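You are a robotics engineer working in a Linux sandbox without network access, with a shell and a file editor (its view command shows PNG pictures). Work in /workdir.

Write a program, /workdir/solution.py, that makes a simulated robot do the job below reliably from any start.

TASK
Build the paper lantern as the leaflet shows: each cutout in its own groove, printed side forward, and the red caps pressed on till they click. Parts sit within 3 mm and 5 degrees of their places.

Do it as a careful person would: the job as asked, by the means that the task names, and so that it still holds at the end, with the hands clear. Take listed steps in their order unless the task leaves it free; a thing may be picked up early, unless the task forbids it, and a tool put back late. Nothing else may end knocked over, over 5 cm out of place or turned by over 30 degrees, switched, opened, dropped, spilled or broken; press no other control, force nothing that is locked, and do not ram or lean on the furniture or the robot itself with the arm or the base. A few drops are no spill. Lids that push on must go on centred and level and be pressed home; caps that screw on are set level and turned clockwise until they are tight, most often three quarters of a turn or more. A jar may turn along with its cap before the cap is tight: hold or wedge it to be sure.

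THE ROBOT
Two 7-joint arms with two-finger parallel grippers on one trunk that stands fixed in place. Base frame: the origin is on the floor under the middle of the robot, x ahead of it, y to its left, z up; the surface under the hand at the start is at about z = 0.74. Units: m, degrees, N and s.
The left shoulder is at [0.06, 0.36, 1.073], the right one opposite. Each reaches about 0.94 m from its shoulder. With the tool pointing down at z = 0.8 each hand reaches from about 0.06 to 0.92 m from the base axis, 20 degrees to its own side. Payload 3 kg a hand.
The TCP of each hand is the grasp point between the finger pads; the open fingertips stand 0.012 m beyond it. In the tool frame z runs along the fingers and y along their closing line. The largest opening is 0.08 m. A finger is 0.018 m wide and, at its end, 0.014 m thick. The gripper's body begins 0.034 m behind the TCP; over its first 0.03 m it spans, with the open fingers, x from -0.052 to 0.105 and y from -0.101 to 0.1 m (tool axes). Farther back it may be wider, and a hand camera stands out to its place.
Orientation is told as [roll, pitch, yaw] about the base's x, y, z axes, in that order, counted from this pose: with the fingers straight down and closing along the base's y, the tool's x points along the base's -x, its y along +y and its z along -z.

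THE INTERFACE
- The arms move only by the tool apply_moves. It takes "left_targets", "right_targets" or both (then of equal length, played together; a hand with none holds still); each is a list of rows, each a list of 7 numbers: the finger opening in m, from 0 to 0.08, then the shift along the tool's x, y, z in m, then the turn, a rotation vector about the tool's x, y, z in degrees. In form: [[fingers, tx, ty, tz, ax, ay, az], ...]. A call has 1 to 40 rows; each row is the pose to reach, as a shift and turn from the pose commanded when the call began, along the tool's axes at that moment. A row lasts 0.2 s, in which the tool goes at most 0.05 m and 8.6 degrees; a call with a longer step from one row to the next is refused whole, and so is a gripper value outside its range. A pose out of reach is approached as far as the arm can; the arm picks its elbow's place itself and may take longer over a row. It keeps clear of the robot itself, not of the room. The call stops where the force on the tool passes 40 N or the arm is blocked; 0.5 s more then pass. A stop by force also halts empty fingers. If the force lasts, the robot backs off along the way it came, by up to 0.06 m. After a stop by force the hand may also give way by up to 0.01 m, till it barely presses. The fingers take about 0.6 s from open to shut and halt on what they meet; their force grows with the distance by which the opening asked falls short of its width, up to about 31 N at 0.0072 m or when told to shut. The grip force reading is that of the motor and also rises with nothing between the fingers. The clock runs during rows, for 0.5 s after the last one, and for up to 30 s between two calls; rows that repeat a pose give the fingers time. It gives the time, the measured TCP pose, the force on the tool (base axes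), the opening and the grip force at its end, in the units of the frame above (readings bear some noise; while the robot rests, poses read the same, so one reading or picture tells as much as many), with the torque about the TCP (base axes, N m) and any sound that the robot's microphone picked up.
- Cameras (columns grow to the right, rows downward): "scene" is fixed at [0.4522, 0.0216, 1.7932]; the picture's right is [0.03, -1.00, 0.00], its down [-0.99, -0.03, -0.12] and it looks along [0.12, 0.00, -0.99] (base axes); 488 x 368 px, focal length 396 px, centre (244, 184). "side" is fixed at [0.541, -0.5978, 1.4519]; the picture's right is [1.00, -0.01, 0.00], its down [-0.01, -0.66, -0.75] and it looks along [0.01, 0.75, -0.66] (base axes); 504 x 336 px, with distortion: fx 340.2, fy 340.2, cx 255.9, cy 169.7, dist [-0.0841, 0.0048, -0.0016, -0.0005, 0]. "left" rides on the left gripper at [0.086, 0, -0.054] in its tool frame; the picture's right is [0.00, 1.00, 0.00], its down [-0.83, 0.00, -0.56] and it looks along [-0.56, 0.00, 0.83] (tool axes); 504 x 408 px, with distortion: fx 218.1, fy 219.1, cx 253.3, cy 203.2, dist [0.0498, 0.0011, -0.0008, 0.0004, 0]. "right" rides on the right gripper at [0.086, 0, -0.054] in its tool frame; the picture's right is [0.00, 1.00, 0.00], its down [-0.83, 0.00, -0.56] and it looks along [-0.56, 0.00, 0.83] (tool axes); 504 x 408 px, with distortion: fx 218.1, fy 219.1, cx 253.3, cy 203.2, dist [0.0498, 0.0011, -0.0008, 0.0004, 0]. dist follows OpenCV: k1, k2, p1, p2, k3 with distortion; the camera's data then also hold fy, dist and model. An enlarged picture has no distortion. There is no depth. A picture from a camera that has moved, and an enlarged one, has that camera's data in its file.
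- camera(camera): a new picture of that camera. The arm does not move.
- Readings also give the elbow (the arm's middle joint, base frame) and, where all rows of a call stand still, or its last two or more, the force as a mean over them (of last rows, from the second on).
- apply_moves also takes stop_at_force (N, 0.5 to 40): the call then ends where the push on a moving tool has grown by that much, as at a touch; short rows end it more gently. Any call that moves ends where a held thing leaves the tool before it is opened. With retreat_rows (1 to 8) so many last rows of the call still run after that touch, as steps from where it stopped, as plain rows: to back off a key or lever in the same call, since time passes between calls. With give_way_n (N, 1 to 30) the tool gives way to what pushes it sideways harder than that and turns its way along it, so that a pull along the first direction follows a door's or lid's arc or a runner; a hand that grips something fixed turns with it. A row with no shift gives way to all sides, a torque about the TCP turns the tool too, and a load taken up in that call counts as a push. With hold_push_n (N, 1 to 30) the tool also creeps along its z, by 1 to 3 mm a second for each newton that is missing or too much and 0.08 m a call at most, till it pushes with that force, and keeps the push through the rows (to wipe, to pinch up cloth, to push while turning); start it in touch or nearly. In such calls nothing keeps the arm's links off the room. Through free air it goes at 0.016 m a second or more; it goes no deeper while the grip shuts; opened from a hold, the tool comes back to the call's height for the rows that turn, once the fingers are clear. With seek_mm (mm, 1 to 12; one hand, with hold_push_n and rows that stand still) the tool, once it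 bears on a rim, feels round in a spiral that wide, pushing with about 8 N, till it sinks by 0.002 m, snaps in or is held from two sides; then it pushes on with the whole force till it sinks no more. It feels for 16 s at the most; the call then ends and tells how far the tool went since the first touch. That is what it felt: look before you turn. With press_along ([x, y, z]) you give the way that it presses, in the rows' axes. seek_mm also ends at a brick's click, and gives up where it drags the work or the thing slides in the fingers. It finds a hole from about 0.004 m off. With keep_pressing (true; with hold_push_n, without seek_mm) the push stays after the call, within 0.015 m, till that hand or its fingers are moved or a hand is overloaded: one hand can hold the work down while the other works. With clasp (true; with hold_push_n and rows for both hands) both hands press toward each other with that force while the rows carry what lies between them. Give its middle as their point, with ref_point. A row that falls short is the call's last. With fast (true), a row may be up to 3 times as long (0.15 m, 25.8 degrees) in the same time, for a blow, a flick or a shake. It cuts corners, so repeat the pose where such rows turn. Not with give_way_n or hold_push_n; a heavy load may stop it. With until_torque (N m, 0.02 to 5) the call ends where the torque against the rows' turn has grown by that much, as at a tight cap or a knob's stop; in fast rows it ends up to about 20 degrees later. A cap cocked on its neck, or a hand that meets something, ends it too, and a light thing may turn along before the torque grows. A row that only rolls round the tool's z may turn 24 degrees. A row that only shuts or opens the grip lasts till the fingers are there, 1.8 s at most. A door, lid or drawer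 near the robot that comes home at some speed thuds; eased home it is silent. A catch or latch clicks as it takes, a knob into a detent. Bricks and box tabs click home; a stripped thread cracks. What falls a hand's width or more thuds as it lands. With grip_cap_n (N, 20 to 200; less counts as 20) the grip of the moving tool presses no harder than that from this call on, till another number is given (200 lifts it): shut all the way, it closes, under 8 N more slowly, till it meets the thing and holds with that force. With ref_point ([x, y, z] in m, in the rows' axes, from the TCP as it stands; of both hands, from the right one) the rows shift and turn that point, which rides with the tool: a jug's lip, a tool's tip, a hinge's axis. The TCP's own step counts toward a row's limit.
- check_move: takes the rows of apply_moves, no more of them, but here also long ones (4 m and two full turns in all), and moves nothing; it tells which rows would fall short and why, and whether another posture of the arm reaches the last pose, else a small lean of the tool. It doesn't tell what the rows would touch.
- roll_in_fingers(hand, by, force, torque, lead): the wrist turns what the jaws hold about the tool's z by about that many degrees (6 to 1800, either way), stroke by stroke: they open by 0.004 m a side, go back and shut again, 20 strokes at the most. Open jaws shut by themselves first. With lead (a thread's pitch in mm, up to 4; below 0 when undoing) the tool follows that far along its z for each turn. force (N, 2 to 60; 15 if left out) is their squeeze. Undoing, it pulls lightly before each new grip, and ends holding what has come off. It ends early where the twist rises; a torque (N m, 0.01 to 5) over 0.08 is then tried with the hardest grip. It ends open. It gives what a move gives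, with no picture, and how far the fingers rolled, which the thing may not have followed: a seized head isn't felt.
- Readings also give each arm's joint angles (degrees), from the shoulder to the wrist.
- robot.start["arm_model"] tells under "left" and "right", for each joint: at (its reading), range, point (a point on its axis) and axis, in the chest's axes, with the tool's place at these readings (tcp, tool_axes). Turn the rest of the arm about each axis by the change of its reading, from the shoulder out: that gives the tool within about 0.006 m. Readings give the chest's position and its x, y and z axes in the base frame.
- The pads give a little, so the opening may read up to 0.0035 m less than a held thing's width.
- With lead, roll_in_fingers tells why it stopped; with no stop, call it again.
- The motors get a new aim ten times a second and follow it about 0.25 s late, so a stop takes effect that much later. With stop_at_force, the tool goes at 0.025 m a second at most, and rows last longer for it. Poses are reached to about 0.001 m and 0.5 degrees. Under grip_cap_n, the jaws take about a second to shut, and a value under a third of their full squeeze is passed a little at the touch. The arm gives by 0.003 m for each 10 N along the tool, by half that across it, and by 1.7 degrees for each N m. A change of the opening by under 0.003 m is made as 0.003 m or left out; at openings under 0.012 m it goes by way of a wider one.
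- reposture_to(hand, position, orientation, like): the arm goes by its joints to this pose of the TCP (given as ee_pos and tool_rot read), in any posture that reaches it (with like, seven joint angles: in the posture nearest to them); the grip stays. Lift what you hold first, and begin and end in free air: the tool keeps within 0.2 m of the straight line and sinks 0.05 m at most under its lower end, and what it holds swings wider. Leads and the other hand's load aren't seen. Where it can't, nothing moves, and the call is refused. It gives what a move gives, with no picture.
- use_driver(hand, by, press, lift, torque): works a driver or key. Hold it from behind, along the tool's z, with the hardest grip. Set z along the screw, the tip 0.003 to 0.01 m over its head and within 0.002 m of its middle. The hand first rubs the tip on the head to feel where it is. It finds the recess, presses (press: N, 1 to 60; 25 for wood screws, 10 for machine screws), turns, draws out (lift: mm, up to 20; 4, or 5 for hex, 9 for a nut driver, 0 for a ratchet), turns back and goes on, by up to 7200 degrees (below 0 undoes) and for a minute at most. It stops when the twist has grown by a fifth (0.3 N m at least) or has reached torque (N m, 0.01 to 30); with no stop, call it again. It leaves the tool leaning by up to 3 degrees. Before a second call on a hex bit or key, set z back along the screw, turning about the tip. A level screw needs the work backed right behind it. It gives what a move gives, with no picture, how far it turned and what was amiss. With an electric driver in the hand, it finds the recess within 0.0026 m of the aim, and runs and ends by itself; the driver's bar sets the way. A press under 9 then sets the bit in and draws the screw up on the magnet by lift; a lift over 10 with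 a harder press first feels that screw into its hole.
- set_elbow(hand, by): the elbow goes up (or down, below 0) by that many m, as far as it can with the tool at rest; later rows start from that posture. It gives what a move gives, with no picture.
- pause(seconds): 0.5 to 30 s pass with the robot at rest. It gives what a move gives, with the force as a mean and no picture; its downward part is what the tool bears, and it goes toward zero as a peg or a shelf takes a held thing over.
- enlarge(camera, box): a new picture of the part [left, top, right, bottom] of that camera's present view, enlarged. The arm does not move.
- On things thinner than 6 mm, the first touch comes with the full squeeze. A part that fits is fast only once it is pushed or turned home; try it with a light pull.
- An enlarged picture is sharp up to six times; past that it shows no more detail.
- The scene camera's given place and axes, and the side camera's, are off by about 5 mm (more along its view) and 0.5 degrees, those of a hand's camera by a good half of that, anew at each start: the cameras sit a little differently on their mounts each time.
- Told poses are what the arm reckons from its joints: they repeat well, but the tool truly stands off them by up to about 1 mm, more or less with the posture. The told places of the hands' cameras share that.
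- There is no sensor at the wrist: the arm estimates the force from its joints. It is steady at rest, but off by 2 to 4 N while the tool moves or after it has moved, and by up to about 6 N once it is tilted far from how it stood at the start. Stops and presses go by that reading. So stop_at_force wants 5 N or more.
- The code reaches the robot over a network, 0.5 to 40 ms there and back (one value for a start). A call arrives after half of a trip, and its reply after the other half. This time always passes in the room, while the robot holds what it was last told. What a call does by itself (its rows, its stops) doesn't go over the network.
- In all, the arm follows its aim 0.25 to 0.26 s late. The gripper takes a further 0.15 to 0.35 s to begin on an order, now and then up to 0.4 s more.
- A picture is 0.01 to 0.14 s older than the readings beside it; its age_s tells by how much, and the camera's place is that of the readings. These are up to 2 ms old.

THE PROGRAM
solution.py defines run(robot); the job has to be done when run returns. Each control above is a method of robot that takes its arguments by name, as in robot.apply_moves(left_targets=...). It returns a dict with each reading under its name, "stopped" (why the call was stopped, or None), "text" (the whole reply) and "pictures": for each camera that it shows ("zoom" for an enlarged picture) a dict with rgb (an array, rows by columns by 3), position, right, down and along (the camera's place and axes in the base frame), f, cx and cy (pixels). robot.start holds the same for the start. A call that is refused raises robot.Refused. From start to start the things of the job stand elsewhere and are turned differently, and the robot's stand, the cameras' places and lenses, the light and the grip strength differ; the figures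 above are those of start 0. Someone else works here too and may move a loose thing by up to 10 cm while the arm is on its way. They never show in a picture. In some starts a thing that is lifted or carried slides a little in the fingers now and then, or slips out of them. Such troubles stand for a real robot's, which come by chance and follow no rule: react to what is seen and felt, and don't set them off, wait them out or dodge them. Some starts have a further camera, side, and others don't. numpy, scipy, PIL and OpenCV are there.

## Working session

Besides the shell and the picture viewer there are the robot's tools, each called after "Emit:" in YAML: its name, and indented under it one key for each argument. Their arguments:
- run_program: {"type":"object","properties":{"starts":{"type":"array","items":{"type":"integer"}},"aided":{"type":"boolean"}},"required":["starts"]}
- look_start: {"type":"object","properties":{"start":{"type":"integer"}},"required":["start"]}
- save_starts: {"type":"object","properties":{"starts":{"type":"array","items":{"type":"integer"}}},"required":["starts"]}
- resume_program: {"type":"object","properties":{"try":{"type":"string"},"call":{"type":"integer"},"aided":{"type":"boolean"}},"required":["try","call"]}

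Start 0 reads:
time_s: 0.0
left_ee_pos: [0.5337, 0.2468, 1.1044]
left_tool_rot: [0.0, -0.1, 0.0]
left_force: [0.0, 0.0, 0.0]
left_moment: [0.0, 0.0, 0.0]
left_width: 0.08
left_grasp_force: 0.0
left_joint angles: [6.9, -11.9, 6.2, 126.9, 1.4, 64.9, 12.4]
left_elbow: [0.0741, 0.3489, 1.399]
right_ee_pos: [0.4795, -0.2388, 1.0189]
right_tool_rot: [0.0, 0.0, 0.0]
right_force: [0.0, 0.0, 0.0]
right_moment: [0.0, 0.0, 0.0]
right_width: 0.08
right_grasp_force: 0.1
right_joint angles: [6.9, -15.5, 9.1, 143.6, 3.1, 51.7, 13.7]
right_elbow: [0.0532, -0.348, 1.399]
chest position: [-0.0, 0.0001, 1.0728]
chest axes: [[1.0, 0.0, 0.0], [0.0, 1.0, 0.0], [0.0, 0.0, 1.0]]
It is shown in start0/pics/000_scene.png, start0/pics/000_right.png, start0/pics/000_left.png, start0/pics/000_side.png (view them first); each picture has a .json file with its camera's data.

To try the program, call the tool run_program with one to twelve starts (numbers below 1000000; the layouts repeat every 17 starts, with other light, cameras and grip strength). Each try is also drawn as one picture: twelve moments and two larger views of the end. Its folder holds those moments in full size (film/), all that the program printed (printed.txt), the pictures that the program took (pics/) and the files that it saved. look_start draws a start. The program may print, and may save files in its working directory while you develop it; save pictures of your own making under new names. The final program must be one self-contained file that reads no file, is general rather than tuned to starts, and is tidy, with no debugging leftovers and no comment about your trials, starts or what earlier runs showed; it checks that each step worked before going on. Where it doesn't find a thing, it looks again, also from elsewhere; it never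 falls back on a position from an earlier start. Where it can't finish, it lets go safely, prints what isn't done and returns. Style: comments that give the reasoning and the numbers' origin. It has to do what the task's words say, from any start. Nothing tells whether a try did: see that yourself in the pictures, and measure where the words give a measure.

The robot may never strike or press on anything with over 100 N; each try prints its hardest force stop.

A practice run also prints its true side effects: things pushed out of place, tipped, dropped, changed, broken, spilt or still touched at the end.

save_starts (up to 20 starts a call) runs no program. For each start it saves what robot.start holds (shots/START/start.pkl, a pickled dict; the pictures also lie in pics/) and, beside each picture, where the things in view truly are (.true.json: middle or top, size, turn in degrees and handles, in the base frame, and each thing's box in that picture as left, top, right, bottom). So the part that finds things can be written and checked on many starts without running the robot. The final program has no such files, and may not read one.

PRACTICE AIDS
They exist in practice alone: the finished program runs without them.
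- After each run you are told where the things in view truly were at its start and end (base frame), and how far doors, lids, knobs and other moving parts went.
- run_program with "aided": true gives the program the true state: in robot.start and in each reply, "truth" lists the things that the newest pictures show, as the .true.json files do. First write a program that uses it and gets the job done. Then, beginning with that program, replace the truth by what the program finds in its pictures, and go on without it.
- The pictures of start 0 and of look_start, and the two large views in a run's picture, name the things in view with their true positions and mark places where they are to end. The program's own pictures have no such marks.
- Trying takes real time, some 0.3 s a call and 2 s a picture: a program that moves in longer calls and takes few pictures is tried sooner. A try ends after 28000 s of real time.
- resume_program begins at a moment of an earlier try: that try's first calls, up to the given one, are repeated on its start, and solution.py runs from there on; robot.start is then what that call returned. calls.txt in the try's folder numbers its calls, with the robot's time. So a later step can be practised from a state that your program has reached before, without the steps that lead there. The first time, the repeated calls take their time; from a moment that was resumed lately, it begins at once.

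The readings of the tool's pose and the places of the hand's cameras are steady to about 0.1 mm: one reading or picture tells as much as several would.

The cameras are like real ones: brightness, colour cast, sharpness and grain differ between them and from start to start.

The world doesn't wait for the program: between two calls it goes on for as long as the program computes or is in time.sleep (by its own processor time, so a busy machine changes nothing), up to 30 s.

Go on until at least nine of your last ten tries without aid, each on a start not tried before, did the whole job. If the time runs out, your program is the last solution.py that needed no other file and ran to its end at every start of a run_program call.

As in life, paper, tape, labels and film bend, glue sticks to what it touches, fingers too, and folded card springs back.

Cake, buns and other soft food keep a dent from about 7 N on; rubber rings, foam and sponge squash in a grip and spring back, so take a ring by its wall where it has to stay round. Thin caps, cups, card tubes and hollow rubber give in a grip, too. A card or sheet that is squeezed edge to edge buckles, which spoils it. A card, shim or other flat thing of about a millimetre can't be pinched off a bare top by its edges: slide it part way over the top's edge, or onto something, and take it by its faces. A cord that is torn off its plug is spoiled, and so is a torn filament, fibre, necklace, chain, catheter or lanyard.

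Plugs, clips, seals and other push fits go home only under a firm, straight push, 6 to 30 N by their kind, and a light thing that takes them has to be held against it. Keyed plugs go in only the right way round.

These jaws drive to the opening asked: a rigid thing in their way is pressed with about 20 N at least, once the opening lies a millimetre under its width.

```bash
cd /workdir; ls -laR . | head -60; cat start0/pics/*.json | head -150; nproc; free -g
```

```text
.:
total 16
drwxr-xr-x  4 agent agent 4096 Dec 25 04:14 .
drwxr-xr-x 22 root  root  4096 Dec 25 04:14 ..
drwxr-xr-x  2 agent agent 4096 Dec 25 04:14 pics
drwxr-xr-x  3 agent agent 4096 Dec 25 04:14 start0

./pics:
total 8
drwxr-xr-x 2 agent agent 4096 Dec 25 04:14 .
drwxr-xr-x 4 agent agent 4096 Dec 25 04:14 ..

./start0:
total 12
drwxr-xr-x 3 agent agent 4096 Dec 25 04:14 .
drwxr-xr-x 4 agent agent 4096 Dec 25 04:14 ..
drwxr-xr-x 2 agent agent 4096 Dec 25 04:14 pics

./start0/pics:
total 1140
drwxr-xr-x 2 agent agent   4096 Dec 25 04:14 .
drwxr-xr-x 3 agent agent   4096 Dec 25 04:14 ..
-rw-r--r-- 1 agent agent    273 Jan  1  1970 000_left.json
-rw-r--r-- 1 agent agent 329442 Jan  1  1970 000_left.png
-rw-r--r-- 1 agent agent    271 Jan  1  1970 000_right.json
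-rw-r--r-- 1 agent agent 275433 Jan  1  1970 000_right.png
-rw-r--r-- 1 agent agent    198 Jan  1  1970 000_scene.json
-rw-r--r-- 1 agent agent 277609 Jan  1  1970 000_scene.png
-rw-r--r-- 1 agent agent    278 Jan  1  1970 000_side.json
-rw-r--r-- 1 agent agent 253326 Jan  1  1970 000_side.png
{"position": [0.4489, 0.2463, 1.1582], "right": [0.0008, 1.0, 0.0007], "down": [0.8261, -0.0011, 0.5634], "along": [0.5634, 0.0001, -0.8261], "f": 218.1, "cx": 253.3, "cy": 203.2, "fy": 219.1, "dist": [0.0498, 0.0011, -0.0008, 0.0004, 0], "model": "radial", "age_s": 0.118}{"position": [0.3939, -0.2392, 1.0734], "right": [0.001, 1.0, 0.0], "down": [0.8268, -0.0009, 0.5625], "along": [0.5625, -0.0006, -0.8268], "f": 218.1, "cx": 253.3, "cy": 203.2, "fy": 219.1, "dist": [0.0498, 0.0011, -0.0008, 0.0004, 0], "model": "radial", "age_s": 0.121}{"position": [0.4522, 0.0216, 1.7932], "right": [0.0346, -0.9994, 0.0], "down": [-0.9925, -0.0344, -0.1177], "along": [0.1176, 0.0041, -0.9931], "f": 396.5, "cx": 244.0, "cy": 184.0, "age_s": 0.126}{"position": [0.541, -0.5978, 1.4519], "right": [0.9999, -0.0122, 0.0], "down": [-0.0081, -0.6631, -0.7485], "along": [0.0091, 0.7484, -0.6631], "f": 340.2, "cx": 255.9, "cy": 169.7, "fy": 340.2, "dist": [-0.0841, 0.0048, -0.0016, -0.0005, 0], "model": "radial", "age_s": 0.093}2
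               total        used        free      shared  buff/cache   available
Mem:               3           0           3           0           0           3
Swap:              0           0           0
```

View /workdir/start0/pics/000_scene.png

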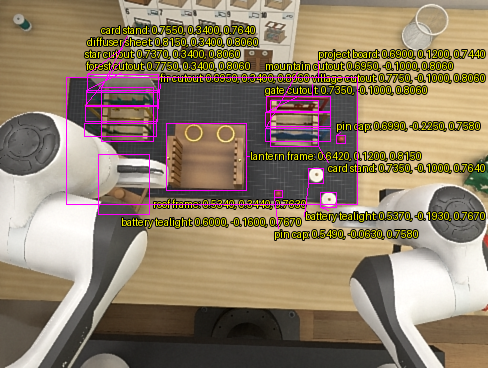

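View /workdir/start0/pics/000_right.png

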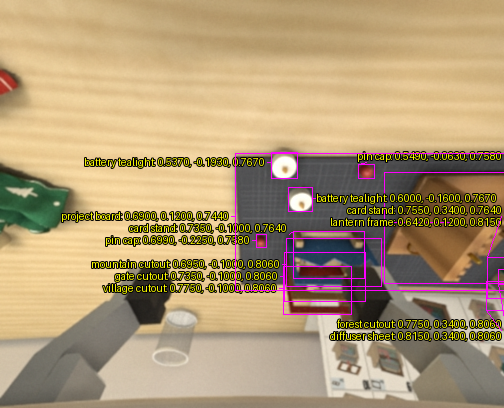

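View /workdir/start0/pics/000_left.png

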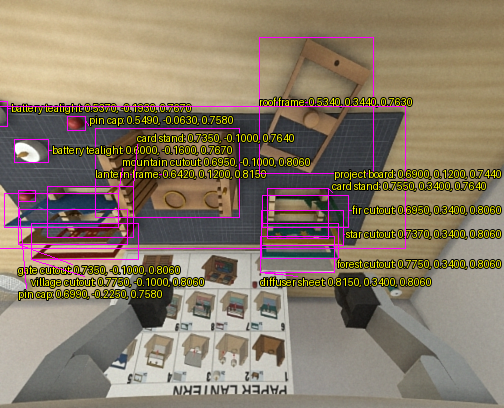

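View /workdir/start0/pics/000_side.png

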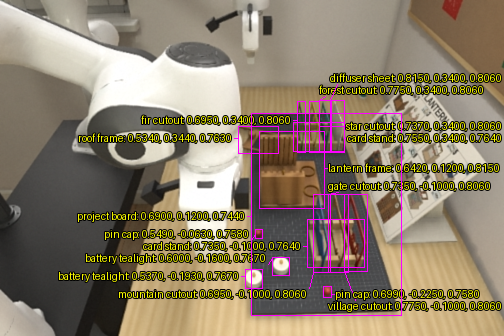

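Emit:
save_starts:
  starts: [0,1,2,3,4,5,6,7,8,9,10,11,12,13,14,15,16]

```text
shots/0: start.pkl, pics/000_scene.true.json, pics/000_right.true.json, pics/000_left.true.json, pics/000_side.true.json
shots/1: start.pkl, pics/000_scene.true.json, pics/000_right.true.json, pics/000_left.true.json, pics/000_side.true.json
shots/2: start.pkl, pics/000_scene.true.json, pics/000_right.true.json, pics/000_left.true.json, pics/000_side.true.json
shots/3: start.pkl, pics/000_scene.true.json, pics/000_right.true.json, pics/000_left.true.json, pics/000_side.true.json
shots/4: start.pkl, pics/000_scene.true.json, pics/000_right.true.json, pics/000_left.true.json, pics/000_side.true.json
shots/5: start.pkl, pics/000_scene.true.json, pics/000_right.true.json, pics/000_left.true.json, pics/000_side.true.json
shots/6: start.pkl, pics/000_scene.true.json, pics/000_right.true.json, pics/000_left.true.json, pics/000_side.true.json
shots/7: start.pkl, pics/000_scene.true.json, pics/000_right.true.json, pics/000_left.true.json, pics/000_side.true.json
shots/8: start.pkl, pics/000_scene.true.json, pics/000_right.true.json, pics/000_left.true.json, pics/000_side.true.json
shots/9: start.pkl, pics/000_scene.true.json, pics/000_right.true.json, pics/000_left.true.json, pics/000_side.true.json
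shots/10: start.pkl, pics/000_scene.true.json, pics/000_right.true.json, pics/000_left.true.json, pics/000_side.true.json
shots/11: start.pkl, pics/000_scene.true.json, pics/000_right.true.json, pics/000_left.true.json, pics/000_side.true.json
shots/12: start.pkl, pics/000_scene.true.json, pics/000_right.true.json, pics/000_left.true.json, pics/000_side.true.json
shots/13: start.pkl, pics/000_scene.true.json, pics/000_right.true.json, pics/000_left.true.json, pics/000_side.true.json
shots/14: start.pkl, pics/000_scene.true.json, pics/000_right.true.json, pics/000_left.true.json, pics/000_side.true.json
shots/15: start.pkl, pics/000_scene.true.json, pics/000_right.true.json, pics/000_left.true.json, pics/000_side.true.json
shots/16: start.pkl, pics/000_scene.true.json, pics/000_right.true.json, pics/000_left.true.json, pics/000_side.true.json
```

```bash
cd /workdir; ls shots/0/pics; cat shots/0/pics/000_scene.true.json; echo; python3 -c "
import pickle
s=pickle.load(open('shots/0/start.pkl','rb'))
for k,v in s.items():
    if k=='pictures':
        for c,p in v.items(): print(c,{a:(b.shape if a=='rgb' else b) for a,b in p.items()})
    else: print(k,':',v)
"; python3 -V; pip list 2>/dev/null
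```

```text
000_left.json
000_left.png
000_left.true.json
000_right.json
000_right.png
000_right.true.json
000_scene.json
000_scene.png
000_scene.true.json
000_side.json
000_side.png
000_side.true.json
{"time_s": 0.0, "things": [{"name": "lantern frame", "centre": [0.642, 0.12, 0.815], "size": [0.186, 0.172, 0.134], "yaw": -90.0, "tilt": 0, "foot_top_z": [0.748, 0.882], "box": [166, 123, 246, 190]}, {"name": "gate cutout", "centre": [0.735, -0.1, 0.806], "size": [0.15, 0.002, 0.104], "yaw": -90.0, "tilt": 0, "foot_top_z": [0.754, 0.858], "box": [265, 112, 330, 126]}, {"name": "fir cutout", "centre": [0.695, 0.34, 0.806], "size": [0.15, 0.002, 0.104], "yaw": -90.0, "tilt": 0, "foot_top_z": [0.754, 0.858], "box": [84, 123, 156, 136]}, {"name": "village cutout", "centre": [0.775, -0.1, 0.806], "size": [0.15, 0.002, 0.104], "yaw": -90.0, "tilt": 0, "foot_top_z": [0.754, 0.858], "box": [266, 96, 330, 111]}, {"name": "forest cutout", "centre": [0.775, 0.34, 0.806], "size": [0.15, 0.002, 0.104], "yaw": -90.0, "tilt": 0, "foot_top_z": [0.754, 0.858], "box": [86, 90, 157, 106]}, {"name": "mountain cutout", "centre": [0.695, -0.1, 0.806], "size": [0.15, 0.002, 0.104], "yaw": -90.0, "tilt": 0, "foot_top_z": [0.754, 0.858], "box": [265, 128, 330, 141]}, {"name": "star cutout", "centre": [0.737, 0.34, 0.806], "size": [0.15, 0.002, 0.104], "yaw": -90.0, "tilt": 2, "foot_top_z": [0.754, 0.858], "box": [85, 105, 157, 121]}, {"name": "diffuser sheet", "centre": [0.815, 0.34, 0.806], "size": [0.15, 0.002, 0.104], "yaw": -90.0, "tilt": 0, "foot_top_z": [0.754, 0.858], "box": [87, 74, 158, 92]}, {"name": "roof frame", "centre": [0.534, 0.344, 0.763], "size": [0.186, 0.114, 0.03], "yaw": 159.0, "tilt": 0, "foot_top_z": [0.748, 0.778], "box": [98, 154, 149, 214]}, {"name": "battery tealight",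 "centre": [0.537, -0.193, 0.767], "size": [0.037, 0.037, 0.039], "yaw": -117.0, "tilt": 0, "foot_top_z": [0.748, 0.787], "box": [320, 192, 336, 207]}, {"name": "battery tealight", "centre": [0.6, -0.16, 0.767], "size": [0.037, 0.037, 0.039], "yaw": 60.0, "tilt": 0, "foot_top_z": [0.748, 0.787], "box": [308, 168, 323, 183]}, {"name": "pin cap", "centre": [0.549, -0.063, 0.758], "size": [0.018, 0.018, 0.02], "yaw": -24.0, "tilt": 0, "foot_top_z": [0.748, 0.768], "box": [274, 190, 282, 197]}, {"name": "pin cap", "centre": [0.699, -0.225, 0.758], "size": [0.018, 0.018, 0.02], "yaw": 92.0, "tilt": 0, "foot_top_z": [0.748, 0.768], "box": [336, 135, 345, 143]}, {"name": "card stand", "centre": [0.735, -0.1, 0.764], "size": [0.12, 0.112, 0.032], "yaw": -90.0, "tilt": 0, "foot_top_z": [0.748, 0.78], "box": [270, 100, 318, 146]}, {"name": "project board", "centre": [0.69, 0.12, 0.744], "size": [0.78, 0.32, 0.008], "yaw": -90.0, "tilt": 0, "foot_top_z": [0.74, 0.748], "box": [66, 77, 357, 204]}, {"name": "card stand", "centre": [0.755, 0.34, 0.764], "size": [0.12, 0.152, 0.032], "yaw": -90.0, "tilt": 0, "foot_top_z": [0.748, 0.78], "box": [101, 87, 153, 141]}]}
stopped : None
text : time_s: 0.0
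left_ee_pos: [0.5337, 0.2468, 1.1044]
left_tool_rot: [0.0, -0.1, 0.0]
left_force: [0.0, 0.0, 0.0]
left_moment: [0.0, 0.0, 0.0]
left_width: 0.08
left_grasp_force: 0.0
left_joint angles: [6.9, -11.9, 6.2, 126.9, 1.4, 64.9, 12.4]
left_elbow: [0.0741, 0.3489, 1.399]
right_ee_pos: [0.4795, -0.2388, 1.0189]
right_tool_rot: [0.0, 0.0, 0.0]
right_force: [0.0, 0.0, 0.0]
right_moment: [0.0, 0.0, 0.0]
right_width: 0.08
right_grasp_force: 0.1
right_joint angles: [6.9, -15.5, 9.1, 143.6, 3.1, 51.7, 13.7]
right_elbow: [0.0532, -0.348, 1.399]
chest position: [-0.0, 0.0001, 1.0728]
chest axes: [[1.0, 0.0, 0.0], [0.0, 1.0, 0.0], [0.0, 0.0, 1.0]]
time_s : 0.0
left_ee_pos : [0.5337, 0.2468, 1.1044]
left_tool_rot : [0.0, -0.1, 0.0]
left_force : [0.0, 0.0, 0.0]
left_moment : [0.0, 0.0, 0.0]
left_width : 0.08
left_grasp_force : 0.0
left_joint angles : [6.9, -11.9, 6.2, 126.9, 1.4, 64.9, 12.4]
left_elbow : [0.0741, 0.3489, 1.399]
right_ee_pos : [0.4795, -0.2388, 1.0189]
right_tool_rot : [0.0, 0.0, 0.0]
right_force : [0.0, 0.0, 0.0]
right_moment : [0.0, 0.0, 0.0]
right_width : 0.08
right_grasp_force : 0.1
right_joint angles : [6.9, -15.5, 9.1, 143.6, 3.1, 51.7, 13.7]
right_elbow : [0.0532, -0.348, 1.399]
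chest position : [-0.0, 0.0001, 1.0728]
chest axes : [[1.0, 0.0, 0.0], [0.0, 1.0, 0.0], [0.0, 0.0, 1.0]]
scene {'position': array([0.4522, 0.0216, 1.7932]), 'right': array([ 0.0346, -0.9994,  0.    ]), 'down': array([-0.9925, -0.0344, -0.1177]), 'along': array([ 0.1176,  0.0041, -0.9931]), 'f': 396.5, 'cx': 244.0, 'cy': 184.0, 'age_s': 0.126, 'rgb': (368, 488, 3)}
right {'position': array([ 0.3939, -0.2392,  1.0734]), 'right': array([0.001, 1.   , 0.   ]), 'down': array([ 0.8268, -0.0009,  0.5625]), 'along': array([ 5.625e-01, -6.000e-04, -8.268e-01]), 'f': 218.1, 'cx': 253.3, 'cy': 203.2, 'fy': 219.1, 'dist': array([ 0.0498,  0.0011, -0.0008,  0.0004,  0.    ]), 'model': 'radial', 'age_s': 0.121, 'rgb': (408, 504, 3)}
left {'position': array([0.4489, 0.2463, 1.1582]), 'right': array([8.e-04, 1.e+00, 7.e-04]), 'down': array([ 0.8261, -0.0011,  0.5634]), 'along': array([ 5.634e-01,  1.000e-04, -8.261e-01]), 'f': 218.1, 'cx': 253.3, 'cy': 203.2, 'fy': 219.1, 'dist': array([ 0.0498,  0.0011, -0.0008,  0.0004,  0.    ]), 'model': 'radial', 'age_s': 0.118, 'rgb': (408, 504, 3)}
side {'position': array([ 0.541 , -0.5978,  1.4519]), 'right': array([ 0.9999, -0.0122,  0.    ]), 'down': array([-0.0081, -0.6631, -0.7485]), 'along': array([ 0.0091,  0.7484, -0.6631]), 'f': 340.2, 'cx': 255.9, 'cy': 169.7, 'fy': 340.2, 'dist': array([-0.0841,  0.0048, -0.0016, -0.0005,  0.    ]), 'model': 'radial', 'age_s': 0.093, 'rgb': (336, 504, 3)}
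arm_model : {'left': {'at': [6.9, -11.9, 6.18, 126.88, 1.36, 64.9, 12.38], 'range': [[-164.0, 164.0], [-99.0, 99.0], [-164.0, 164.0], [6.0, 174.0], [-164.0, 164.0], [-33.0, 179.0], [-209.0, 119.0]], 'point': [[0.06, 0.36, 0.0], [0.06, 0.36, 0.0], [-0.0047, 0.3678, 0.3092], [0.0739, 0.3494, 0.3261], [0.4475, 0.2655, 0.2383], [0.4475, 0.2655, 0.2383], [0.5335, 0.2467, 0.1314]], 'axis': [[0.0, 0.0, -1.0], [0.1201, 0.9928, 0.0], [0.2047, -0.0248, -0.9785], [0.2239, 0.9744, 0.0222], [-0.885, 0.1937, 0.4233], [0.2142, 0.9768, 0.0007], [-0.0011, -0.0005, 1.0]], 'slides': [False, False, False, False, False, False, False], 'tcp': [0.5337, 0.2468, 0.0314], 'tool_axes': [[-1.0, -0.0002, -0.0011], [-0.0002, 1.0, 0.0005], [0.0011, 0.0005, -1.0]]}, 'right': {'at': [6.85, -15.47, 9.14, 143.59, 3.08, 51.74, 13.74], 'range': [[-164.0, 164.0], [-99.0, 99.0], [-164.0, 164.0], [6.0, 174.0], [-164.0, 164.0], [-33.0, 179.0], [-209.0, 119.0]], 'point': [[0.06, -0.36, 0.0], [0.06, -0.36, 0.0], [-0.0237, -0.3701, 0.3046], [0.0527, -0.3477, 0.3263], [0.394, -0.2596, 0.1531], [0.394, -0.2596, 0.1531], [0.4795, -0.2387, 0.0461]], 'axis': [[0.0, 0.0, 1.0], [-0.1193, 0.9929, 0.0], [-0.2648, -0.0318, 0.9638], [-0.2698, 0.962, -0.0423], [0.7626, 0.1866, -0.6194], [-0.2377, 0.9713, -0.0001], [-0.0002, -0.0001, -1.0]], 'slides': [False, False, False, False, False, False, False], 'tcp': [0.4795, -0.2387, -0.0539], 'tool_axes': [[-1.0, -0.0003, 0.0002], [-0.0003, 1.0, -0.0001], [-0.0002, -0.0001, -1.0]]}}
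Python 3.13.15
```

```bash
cd /workdir; mkdir -p dev v; cat > dev/truths.py <<'E'
import json,glob,pickle
for s in range(17):
    st=pickle.load(open(f'shots/{s}/start.pkl','rb'))
    print('==',s,st['left_ee_pos'],st['right_ee_pos'],st['left_tool_rot'],st['chest position'],list(st['pictures']), [ (st['pictures'][c]['rgb'].shape[:2],st['pictures'][c]['f']) for c in st['pictures']])
    seen={}
    for f in glob.glob(f'shots/{s}/pics/*.true.json'):
        for t in json.load(open(f))['things']:
            seen[(t['name'],tuple(t['centre']))]=t
    for k in sorted(seen):
        t=seen[k]; print('   ',t['name'],t['centre'],t['size'],t['yaw'],t['tilt'],{a:b for a,b in t.items() if a not in('name','centre','size','yaw','tilt','box','foot_top_z')})
E
python3 dev/truths.py | head -120
python3 - <<'E'
from PIL import Image
for j,rng in enumerate([range(0,6),range(6,12),range(12,17)]):
    W=Image.new('RGB',(3*600,2*460))
    for i,s in enumerate(rng):
        im=Image.open(f'/workdir/shots/{s}/pics/000_scene.png'); im=im.resize((600,int(600*im.size[1]/im.size[0])),Image.LANCZOS)
        W.paste(im,((i%3)*600,(i//3)*460))
    W.save(f'/workdir/v/scenes{j}.png')
E
```

```text
== 0 [0.5337, 0.2468, 1.1044] [0.4795, -0.2388, 1.0189] [0.0, -0.1, 0.0] [-0.0, 0.0001, 1.0728] ['scene', 'right', 'left', 'side'] [((368, 488), 396.5), ((408, 504), 218.1), ((408, 504), 218.1), ((336, 504), 340.2)]
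    battery tealight [0.537, -0.193, 0.767] [0.037, 0.037, 0.039] -117.0 0 {}
    battery tealight [0.6, -0.16, 0.767] [0.037, 0.037, 0.039] 60.0 0 {}
    card stand [0.735, -0.1, 0.764] [0.12, 0.112, 0.032] -90.0 0 {}
    card stand [0.755, 0.34, 0.764] [0.12, 0.152, 0.032] -90.0 0 {}
    diffuser sheet [0.815, 0.34, 0.806] [0.15, 0.002, 0.104] -90.0 0 {}
    fir cutout [0.695, 0.34, 0.806] [0.15, 0.002, 0.104] -90.0 0 {}
    forest cutout [0.775, 0.34, 0.806] [0.15, 0.002, 0.104] -90.0 0 {}
    gate cutout [0.735, -0.1, 0.806] [0.15, 0.002, 0.104] -90.0 0 {}
    lantern frame [0.642, 0.12, 0.815] [0.186, 0.172, 0.134] -90.0 0 {}
    mountain cutout [0.695, -0.1, 0.806] [0.15, 0.002, 0.104] -90.0 0 {}
    pin cap [0.549, -0.063, 0.758] [0.018, 0.018, 0.02] -24.0 0 {}
    pin cap [0.699, -0.225, 0.758] [0.018, 0.018, 0.02] 92.0 0 {}
    project board [0.69, 0.12, 0.744] [0.78, 0.32, 0.008] -90.0 0 {}
    roof frame [0.534, 0.344, 0.763] [0.186, 0.114, 0.03] 159.0 0 {}
    star cutout [0.737, 0.34, 0.806] [0.15, 0.002, 0.104] -90.0 2 {}
    village cutout [0.775, -0.1, 0.806] [0.15, 0.002, 0.104] -90.0 0 {}
== 1 [0.6118, 0.2042, 1.0872] [0.6205, -0.2883, 1.1203] [0.0, 0.0, 0.0] [-0.0001, 0.0001, 1.073] ['scene', 'right', 'left', 'side'] [((368, 488), 369.7), ((408, 504), 218.1), ((408, 504), 218.1), ((336, 504), 368.1)]
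    battery tealight [0.527, -0.322, 0.767] [0.037, 0.037, 0.039] 3.0 0 {}
    battery tealight [0.532, -0.236, 0.767] [0.037, 0.037, 0.039] -143.0 0 {}
    card stand [0.73, -0.2, 0.764] [0.12, 0.112, 0.032] -90.0 0 {}
    card stand [0.751, 0.24, 0.764] [0.12, 0.152, 0.032] -90.0 0 {}
    diffuser sheet [0.811, 0.239, 0.806] [0.15, 0.002, 0.104] -90.0 0 {}
    fir cutout [0.691, 0.24, 0.806] [0.15, 0.002, 0.104] -90.0 0 {}
    forest cutout [0.771, 0.24, 0.806] [0.15, 0.002, 0.104] -90.0 0 {}
    gate cutout [0.73, -0.2, 0.806] [0.15, 0.002, 0.104] -90.0 0 {}
    lantern frame [0.595, 0.012, 0.815] [0.186, 0.172, 0.134] -17.0 0 {}
    mountain cutout [0.69, -0.2, 0.806] [0.15, 0.002, 0.104] -90.0 0 {}
    pin cap [0.6, -0.265, 0.758] [0.018, 0.018, 0.02] -164.0 0 {}
    pin cap [0.648, -0.261, 0.758] [0.018, 0.018, 0.02] -103.0 0 {}
    project board [0.685, 0.02, 0.744] [0.78, 0.32, 0.008] -90.0 0 {}
    roof frame [0.543, 0.32, 0.763] [0.186, 0.114, 0.03] -88.0 0 {}
    star cutout [0.733, 0.24, 0.806] [0.15, 0.002, 0.104] -90.0 2 {}
    village cutout [0.77, -0.2, 0.806] [0.15, 0.002, 0.104] -90.0 0 {}
== 2 [0.6174, 0.177, 1.1169] [0.5303, -0.3129, 1.0772] [0.0, 0.0, 0.1] [0.0001, -0.0002, 1.073] ['scene', 'right', 'left', 'side'] [((368, 488), 414.1), ((408, 504), 218.1), ((408, 504), 218.1), ((336, 504), 418.2)]
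    battery tealight [0.395, -0.23, 0.759] [0.037, 0.037, 0.039] 116.0 0 {}
    battery tealight [0.41, -0.123, 0.759] [0.037, 0.037, 0.039] -51.0 0 {}
    card stand [0.735, -0.2, 0.764] [0.12, 0.112, 0.032] -90.0 0 {}
    card stand [0.755, 0.24, 0.764] [0.12, 0.152, 0.032] -90.0 0 {}
    diffuser sheet [0.815, 0.24, 0.806] [0.15, 0.002, 0.104] -90.0 0 {}
    fir cutout [0.695, 0.24, 0.806] [0.15, 0.002, 0.104] -90.0 0 {}
    forest cutout [0.775, 0.24, 0.806] [0.15, 0.002, 0.104] -90.0 0 {}
    gate cutout [0.735, -0.2, 0.806] [0.15, 0.002, 0.104] -90.0 0 {}
    lantern frame [0.543, 0.064, 0.815] [0.186, 0.172, 0.134] 92.0 0 {}
    mountain cutout [0.695, -0.2, 0.806] [0.15, 0.002, 0.104] -90.0 0 {}
    pin cap [0.578, -0.151, 0.758] [0.018, 0.018, 0.02] 81.0 0 {}
    pin cap [0.659, -0.327, 0.758] [0.018, 0.018, 0.02] -2.0 0 {}
    project board [0.69, 0.02, 0.744] [0.78, 0.32, 0.008] -90.0 0 {}
    roof frame [0.532, 0.287, 0.763] [0.186, 0.114, 0.03] -3.0 0 {}
    star cutout [0.737, 0.24, 0.806] [0.15, 0.002, 0.104] -90.0 2 {}
    village cutout [0.775, -0.2, 0.806] [0.15, 0.002, 0.104] -90.0 0 {}
== 3 [0.5705, 0.1824, 1.0398] [0.5532, -0.3155, 1.0691] [0.0, 0.0, 0.0] [0.0001, -0.0, 1.0731] ['scene', 'right', 'left', 'side'] [((368, 488), 403.8), ((408, 504), 218.1), ((408, 504), 218.1), ((336, 504), 354.8)]
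    battery tealight [0.539, -0.208, 0.767] [0.037, 0.037, 0.039] 62.0 0 {}
    battery tealight [0.558, -0.145, 0.767] [0.037, 0.037, 0.039] -134.0 0 {}
    card stand [0.735, -0.2, 0.764] [0.12, 0.112, 0.032] -90.0 0 {}
    card stand [0.755, 0.24, 0.764] [0.12, 0.152, 0.032] -90.0 0 {}
    diffuser sheet [0.815, 0.24, 0.806] [0.15, 0.002, 0.104] -90.0 0 {}
    fir cutout [0.695, 0.24, 0.806] [0.15, 0.002, 0.104] -90.0 0 {}
    forest cutout [0.775, 0.24, 0.806] [0.15, 0.002, 0.104] -90.0 0 {}
    gate cutout [0.735, -0.2, 0.806] [0.15, 0.002, 0.104] -90.0 0 {}
    lantern frame [0.594, 0.042, 0.815] [0.186, 0.172, 0.134] -90.0 0 {}
    mountain cutout [0.695, -0.2, 0.806] [0.15, 0.002, 0.104] -90.0 0 {}
    pin cap [0.61, -0.213, 0.758] [0.018, 0.018, 0.02] 1.0 0 {}
    pin cap [0.653, -0.292, 0.758] [0.018, 0.018, 0.02] -139.0 0 {}
    project board [0.69, 0.02, 0.744] [0.78, 0.32, 0.008] -90.0 0 {}
    roof frame [0.537, 0.258, 0.763] [0.186, 0.114, 0.03] 62.0 0 {}
    star cutout [0.737, 0.24, 0.806] [0.15, 0.002, 0.104] -90.0 2 {}
    village cutout [0.775, -0.2, 0.806] [0.15, 0.002, 0.104] -90.0 0 {}
== 4 [0.582, 0.2184, 1.021] [0.5458, -0.2749, 1.094] [0.1, 0.1, 0.0] [0.0001, -0.0, 1.0728] ['scene', 'right', 'left', 'side'] [((368, 488), 393.5), ((408, 504), 218.1), ((408, 504), 218.1), ((336, 504), 367.1)]
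    battery tealight [0.567, -0.146, 0.764] [0.037, 0.037, 0.039] -126.0 19 {}
    battery tealight [0.649, -0.259, 0.767] [0.037, 0.037, 0.039] 94.0 0 {}
    card stand [0.785, -0.15, 0.764] [0.12, 0.112, 0.032] -90.0 0 {}
    card stand [0.805, 0.29, 0.764] [0.12, 0.152, 0.032] -90.0 0 {}
    diffuser sheet [0.865, 0.29, 0.806] [0.15, 0.002, 0.104] -90.0 0 {}
    fir cutout [0.745, 0.29, 0.806] [0.15, 0.002, 0.104] -90.0 0 {}
    forest cutout [0.825, 0.29, 0.806] [0.15, 0.002, 0.104] -90.0 0 {}
    gate cutout [0.785, -0.15, 0.806] [0.15, 0.002, 0.104] -90.0 0 {}
    lantern frame [0.677, 0.064, 0.815] [0.186, 0.172, 0.134] -112.0 0 {}
    mountain cutout [0.745, -0.15, 0.806] [0.15, 0.002, 0.104] -90.0 0 {}
    pin cap [0.595, -0.096, 0.758] [0.018, 0.018, 0.02] -115.0 0 {}
    pin cap [0.867, -0.229, 0.758] [0.018, 0.018, 0.02] -80.0 0 {}
    project board [0.74, 0.07, 0.744] [0.78, 0.32, 0.008] -90.0 0 {}
    roof frame [0.606, 0.298, 0.763] [0.186, 0.114, 0.03] -99.0 0 {}
    star cutout [0.787, 0.29, 0.806] [0.15, 0.002, 0.104] -90.0 2 {}
    village cutout [0.825, -0.15, 0.806] [0.15, 0.002, 0.104] -90.0 0 {}
== 5 [0.4929, 0.2145, 1.0888] [0.4813, -0.2733, 1.0974] [0.0, 0.0, 0.1] [-0.0001, -0.0, 1.073] ['scene', 'right', 'left', 'side'] [((368, 488), 470.9), ((408, 504), 218.1), ((408, 504), 218.1), ((336, 504), 346.6)]
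    battery tealight [0.52, -0.26, 0.765] [0.037, 0.037, 0.039] 8.0 23 {}
    battery tealight [0.532, -0.144, 0.767] [0.037, 0.037, 0.039] 101.0 0 {}
    card stand [0.735, -0.2, 0.764] [0.12, 0.112, 0.032] -90.0 0 {}
    card stand [0.755, 0.24, 0.764] [0.12, 0.152, 0.032] -90.0 0 {}
    diffuser sheet [0.815, 0.24, 0.806] [0.15, 0.002, 0.104] -90.0 0 {}
    fir cutout [0.695, 0.24, 0.806] [0.15, 0.002, 0.104] -90.0 0 {}
    forest cutout [0.775, 0.24, 0.806] [0.15, 0.002, 0.104] -90.0 0 {}
    gate cutout [0.735, -0.2, 0.806] [0.15, 0.002, 0.104] -90.0 0 {}
    lantern frame [0.593, 0.017, 0.815] [0.186, 0.172, 0.134] 162.0 0 {}
    mountain cutout [0.695, -0.2, 0.806] [0.15, 0.002, 0.104] -90.0 0 {}
    pin cap [0.531, -0.308, 0.758] [0.018, 0.018, 0.02] -2.0 0 {}
    pin cap [0.653, -0.158, 0.758] [0.018, 0.018, 0.02] -112.0 0 {}
    project board [0.69, 0.02, 0.744] [0.78, 0.32, 0.008] -90.0 0 {}
    roof frame [0.509, 0.23, 0.762] [0.186, 0.114, 0.03] -17.0 4 {}
    star cutout [0.737, 0.24, 0.806] [0.15, 0.002, 0.104] -90.0 2 {}
    village cutout [0.775, -0.2, 0.806] [0.15, 0.002, 0.104] -90.0 0 {}
== 6 [0.6148, 0.2406, 1.0264] [0.522, -0.2414, 1.0457] [0.1, 0.0, 0.0] [0.0001, 0.0001, 1.0731] ['scene', 'right', 'left', 'side'] [((368, 488), 412.4), ((408, 504), 218.1), ((408, 504), 218.1), ((336, 504), 324.6)]
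    battery tealight [0.47, -0.147, 0.759] [0.037, 0.037, 0.039] -172.0 0 {}
    battery tealight [0.493, -0.074, 0.759] [0.037, 0.037, 0.039] -54.0 0 {}
    card stand [0.785, -0.15, 0.764] [0.12, 0.112, 0.032] -90.0 0 {}
    card stand [0.805, 0.29, 0.764] [0.12, 0.152, 0.032] -90.0 0 {}
    diffuser sheet [0.865, 0.29, 0.806] [0.15, 0.002, 0.104] -90.0 0 {}
    fir cutout [0.745, 0.29, 0.806] [0.15, 0.002, 0.104] -90.0 0 {}
    forest cutout [0.825, 0.29, 0.806] [0.15, 0.002, 0.104] -90.0 0 {}
    gate cutout [0.785, -0.15, 0.806] [0.15, 0.002, 0.104] -90.0 0 {}
    lantern frame [0.6, 0.103, 0.815] [0.186, 0.172, 0.134] 12.0 0 {}
    mountain cutout [0.745, -0.15, 0.806] [0.15, 0.002, 0.104] -90.0 0 {}
    pin cap [0.569, -0.068, 0.75] [0.018, 0.018, 0.02] -47.0 0 {}
    pin cap [0.764, -0.273, 0.758] [0.018, 0.018, 0.02] -31.0 0 {}
    project board [0.74, 0.07, 0.744] [0.78, 0.32, 0.008] -90.0 0 {}
    roof frame [0.556, 0.315, 0.761] [0.186, 0.114, 0.03] 9.0 4 {}
    star cutout [0.787, 0.29, 0.806] [0.15, 0.002, 0.104] -90.0 2 {}
    village cutout [0.825, -0.15, 0.806] [0.15, 0.002, 0.104] -90.0 0 {}
== 7 [0.6155, 0.2248, 1.07] [0.5729, -0.3279, 1.0265] [0.0, 0.0, 0.1] [-0.0001, 0.0001, 1.073] ['scene', 'right', 'left', 'side'] [((368, 488), 404.7), ((408, 504), 218.1), ((408, 504), 218.1), ((336, 504), 344.4)]Traceback (most recent call last):
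  File "/workdir/dev/truths.py", line 10, in <module>
    t=seen[k]; print('   ',t['name'],t['centre'],t['size'],t['yaw'],t['tilt'],{a:b for a,b in t.items() if a not in('name','centre','size','yaw','tilt','box','foot_top_z')})
                                                 ~^^^^^^^^
KeyError: 'size'
```

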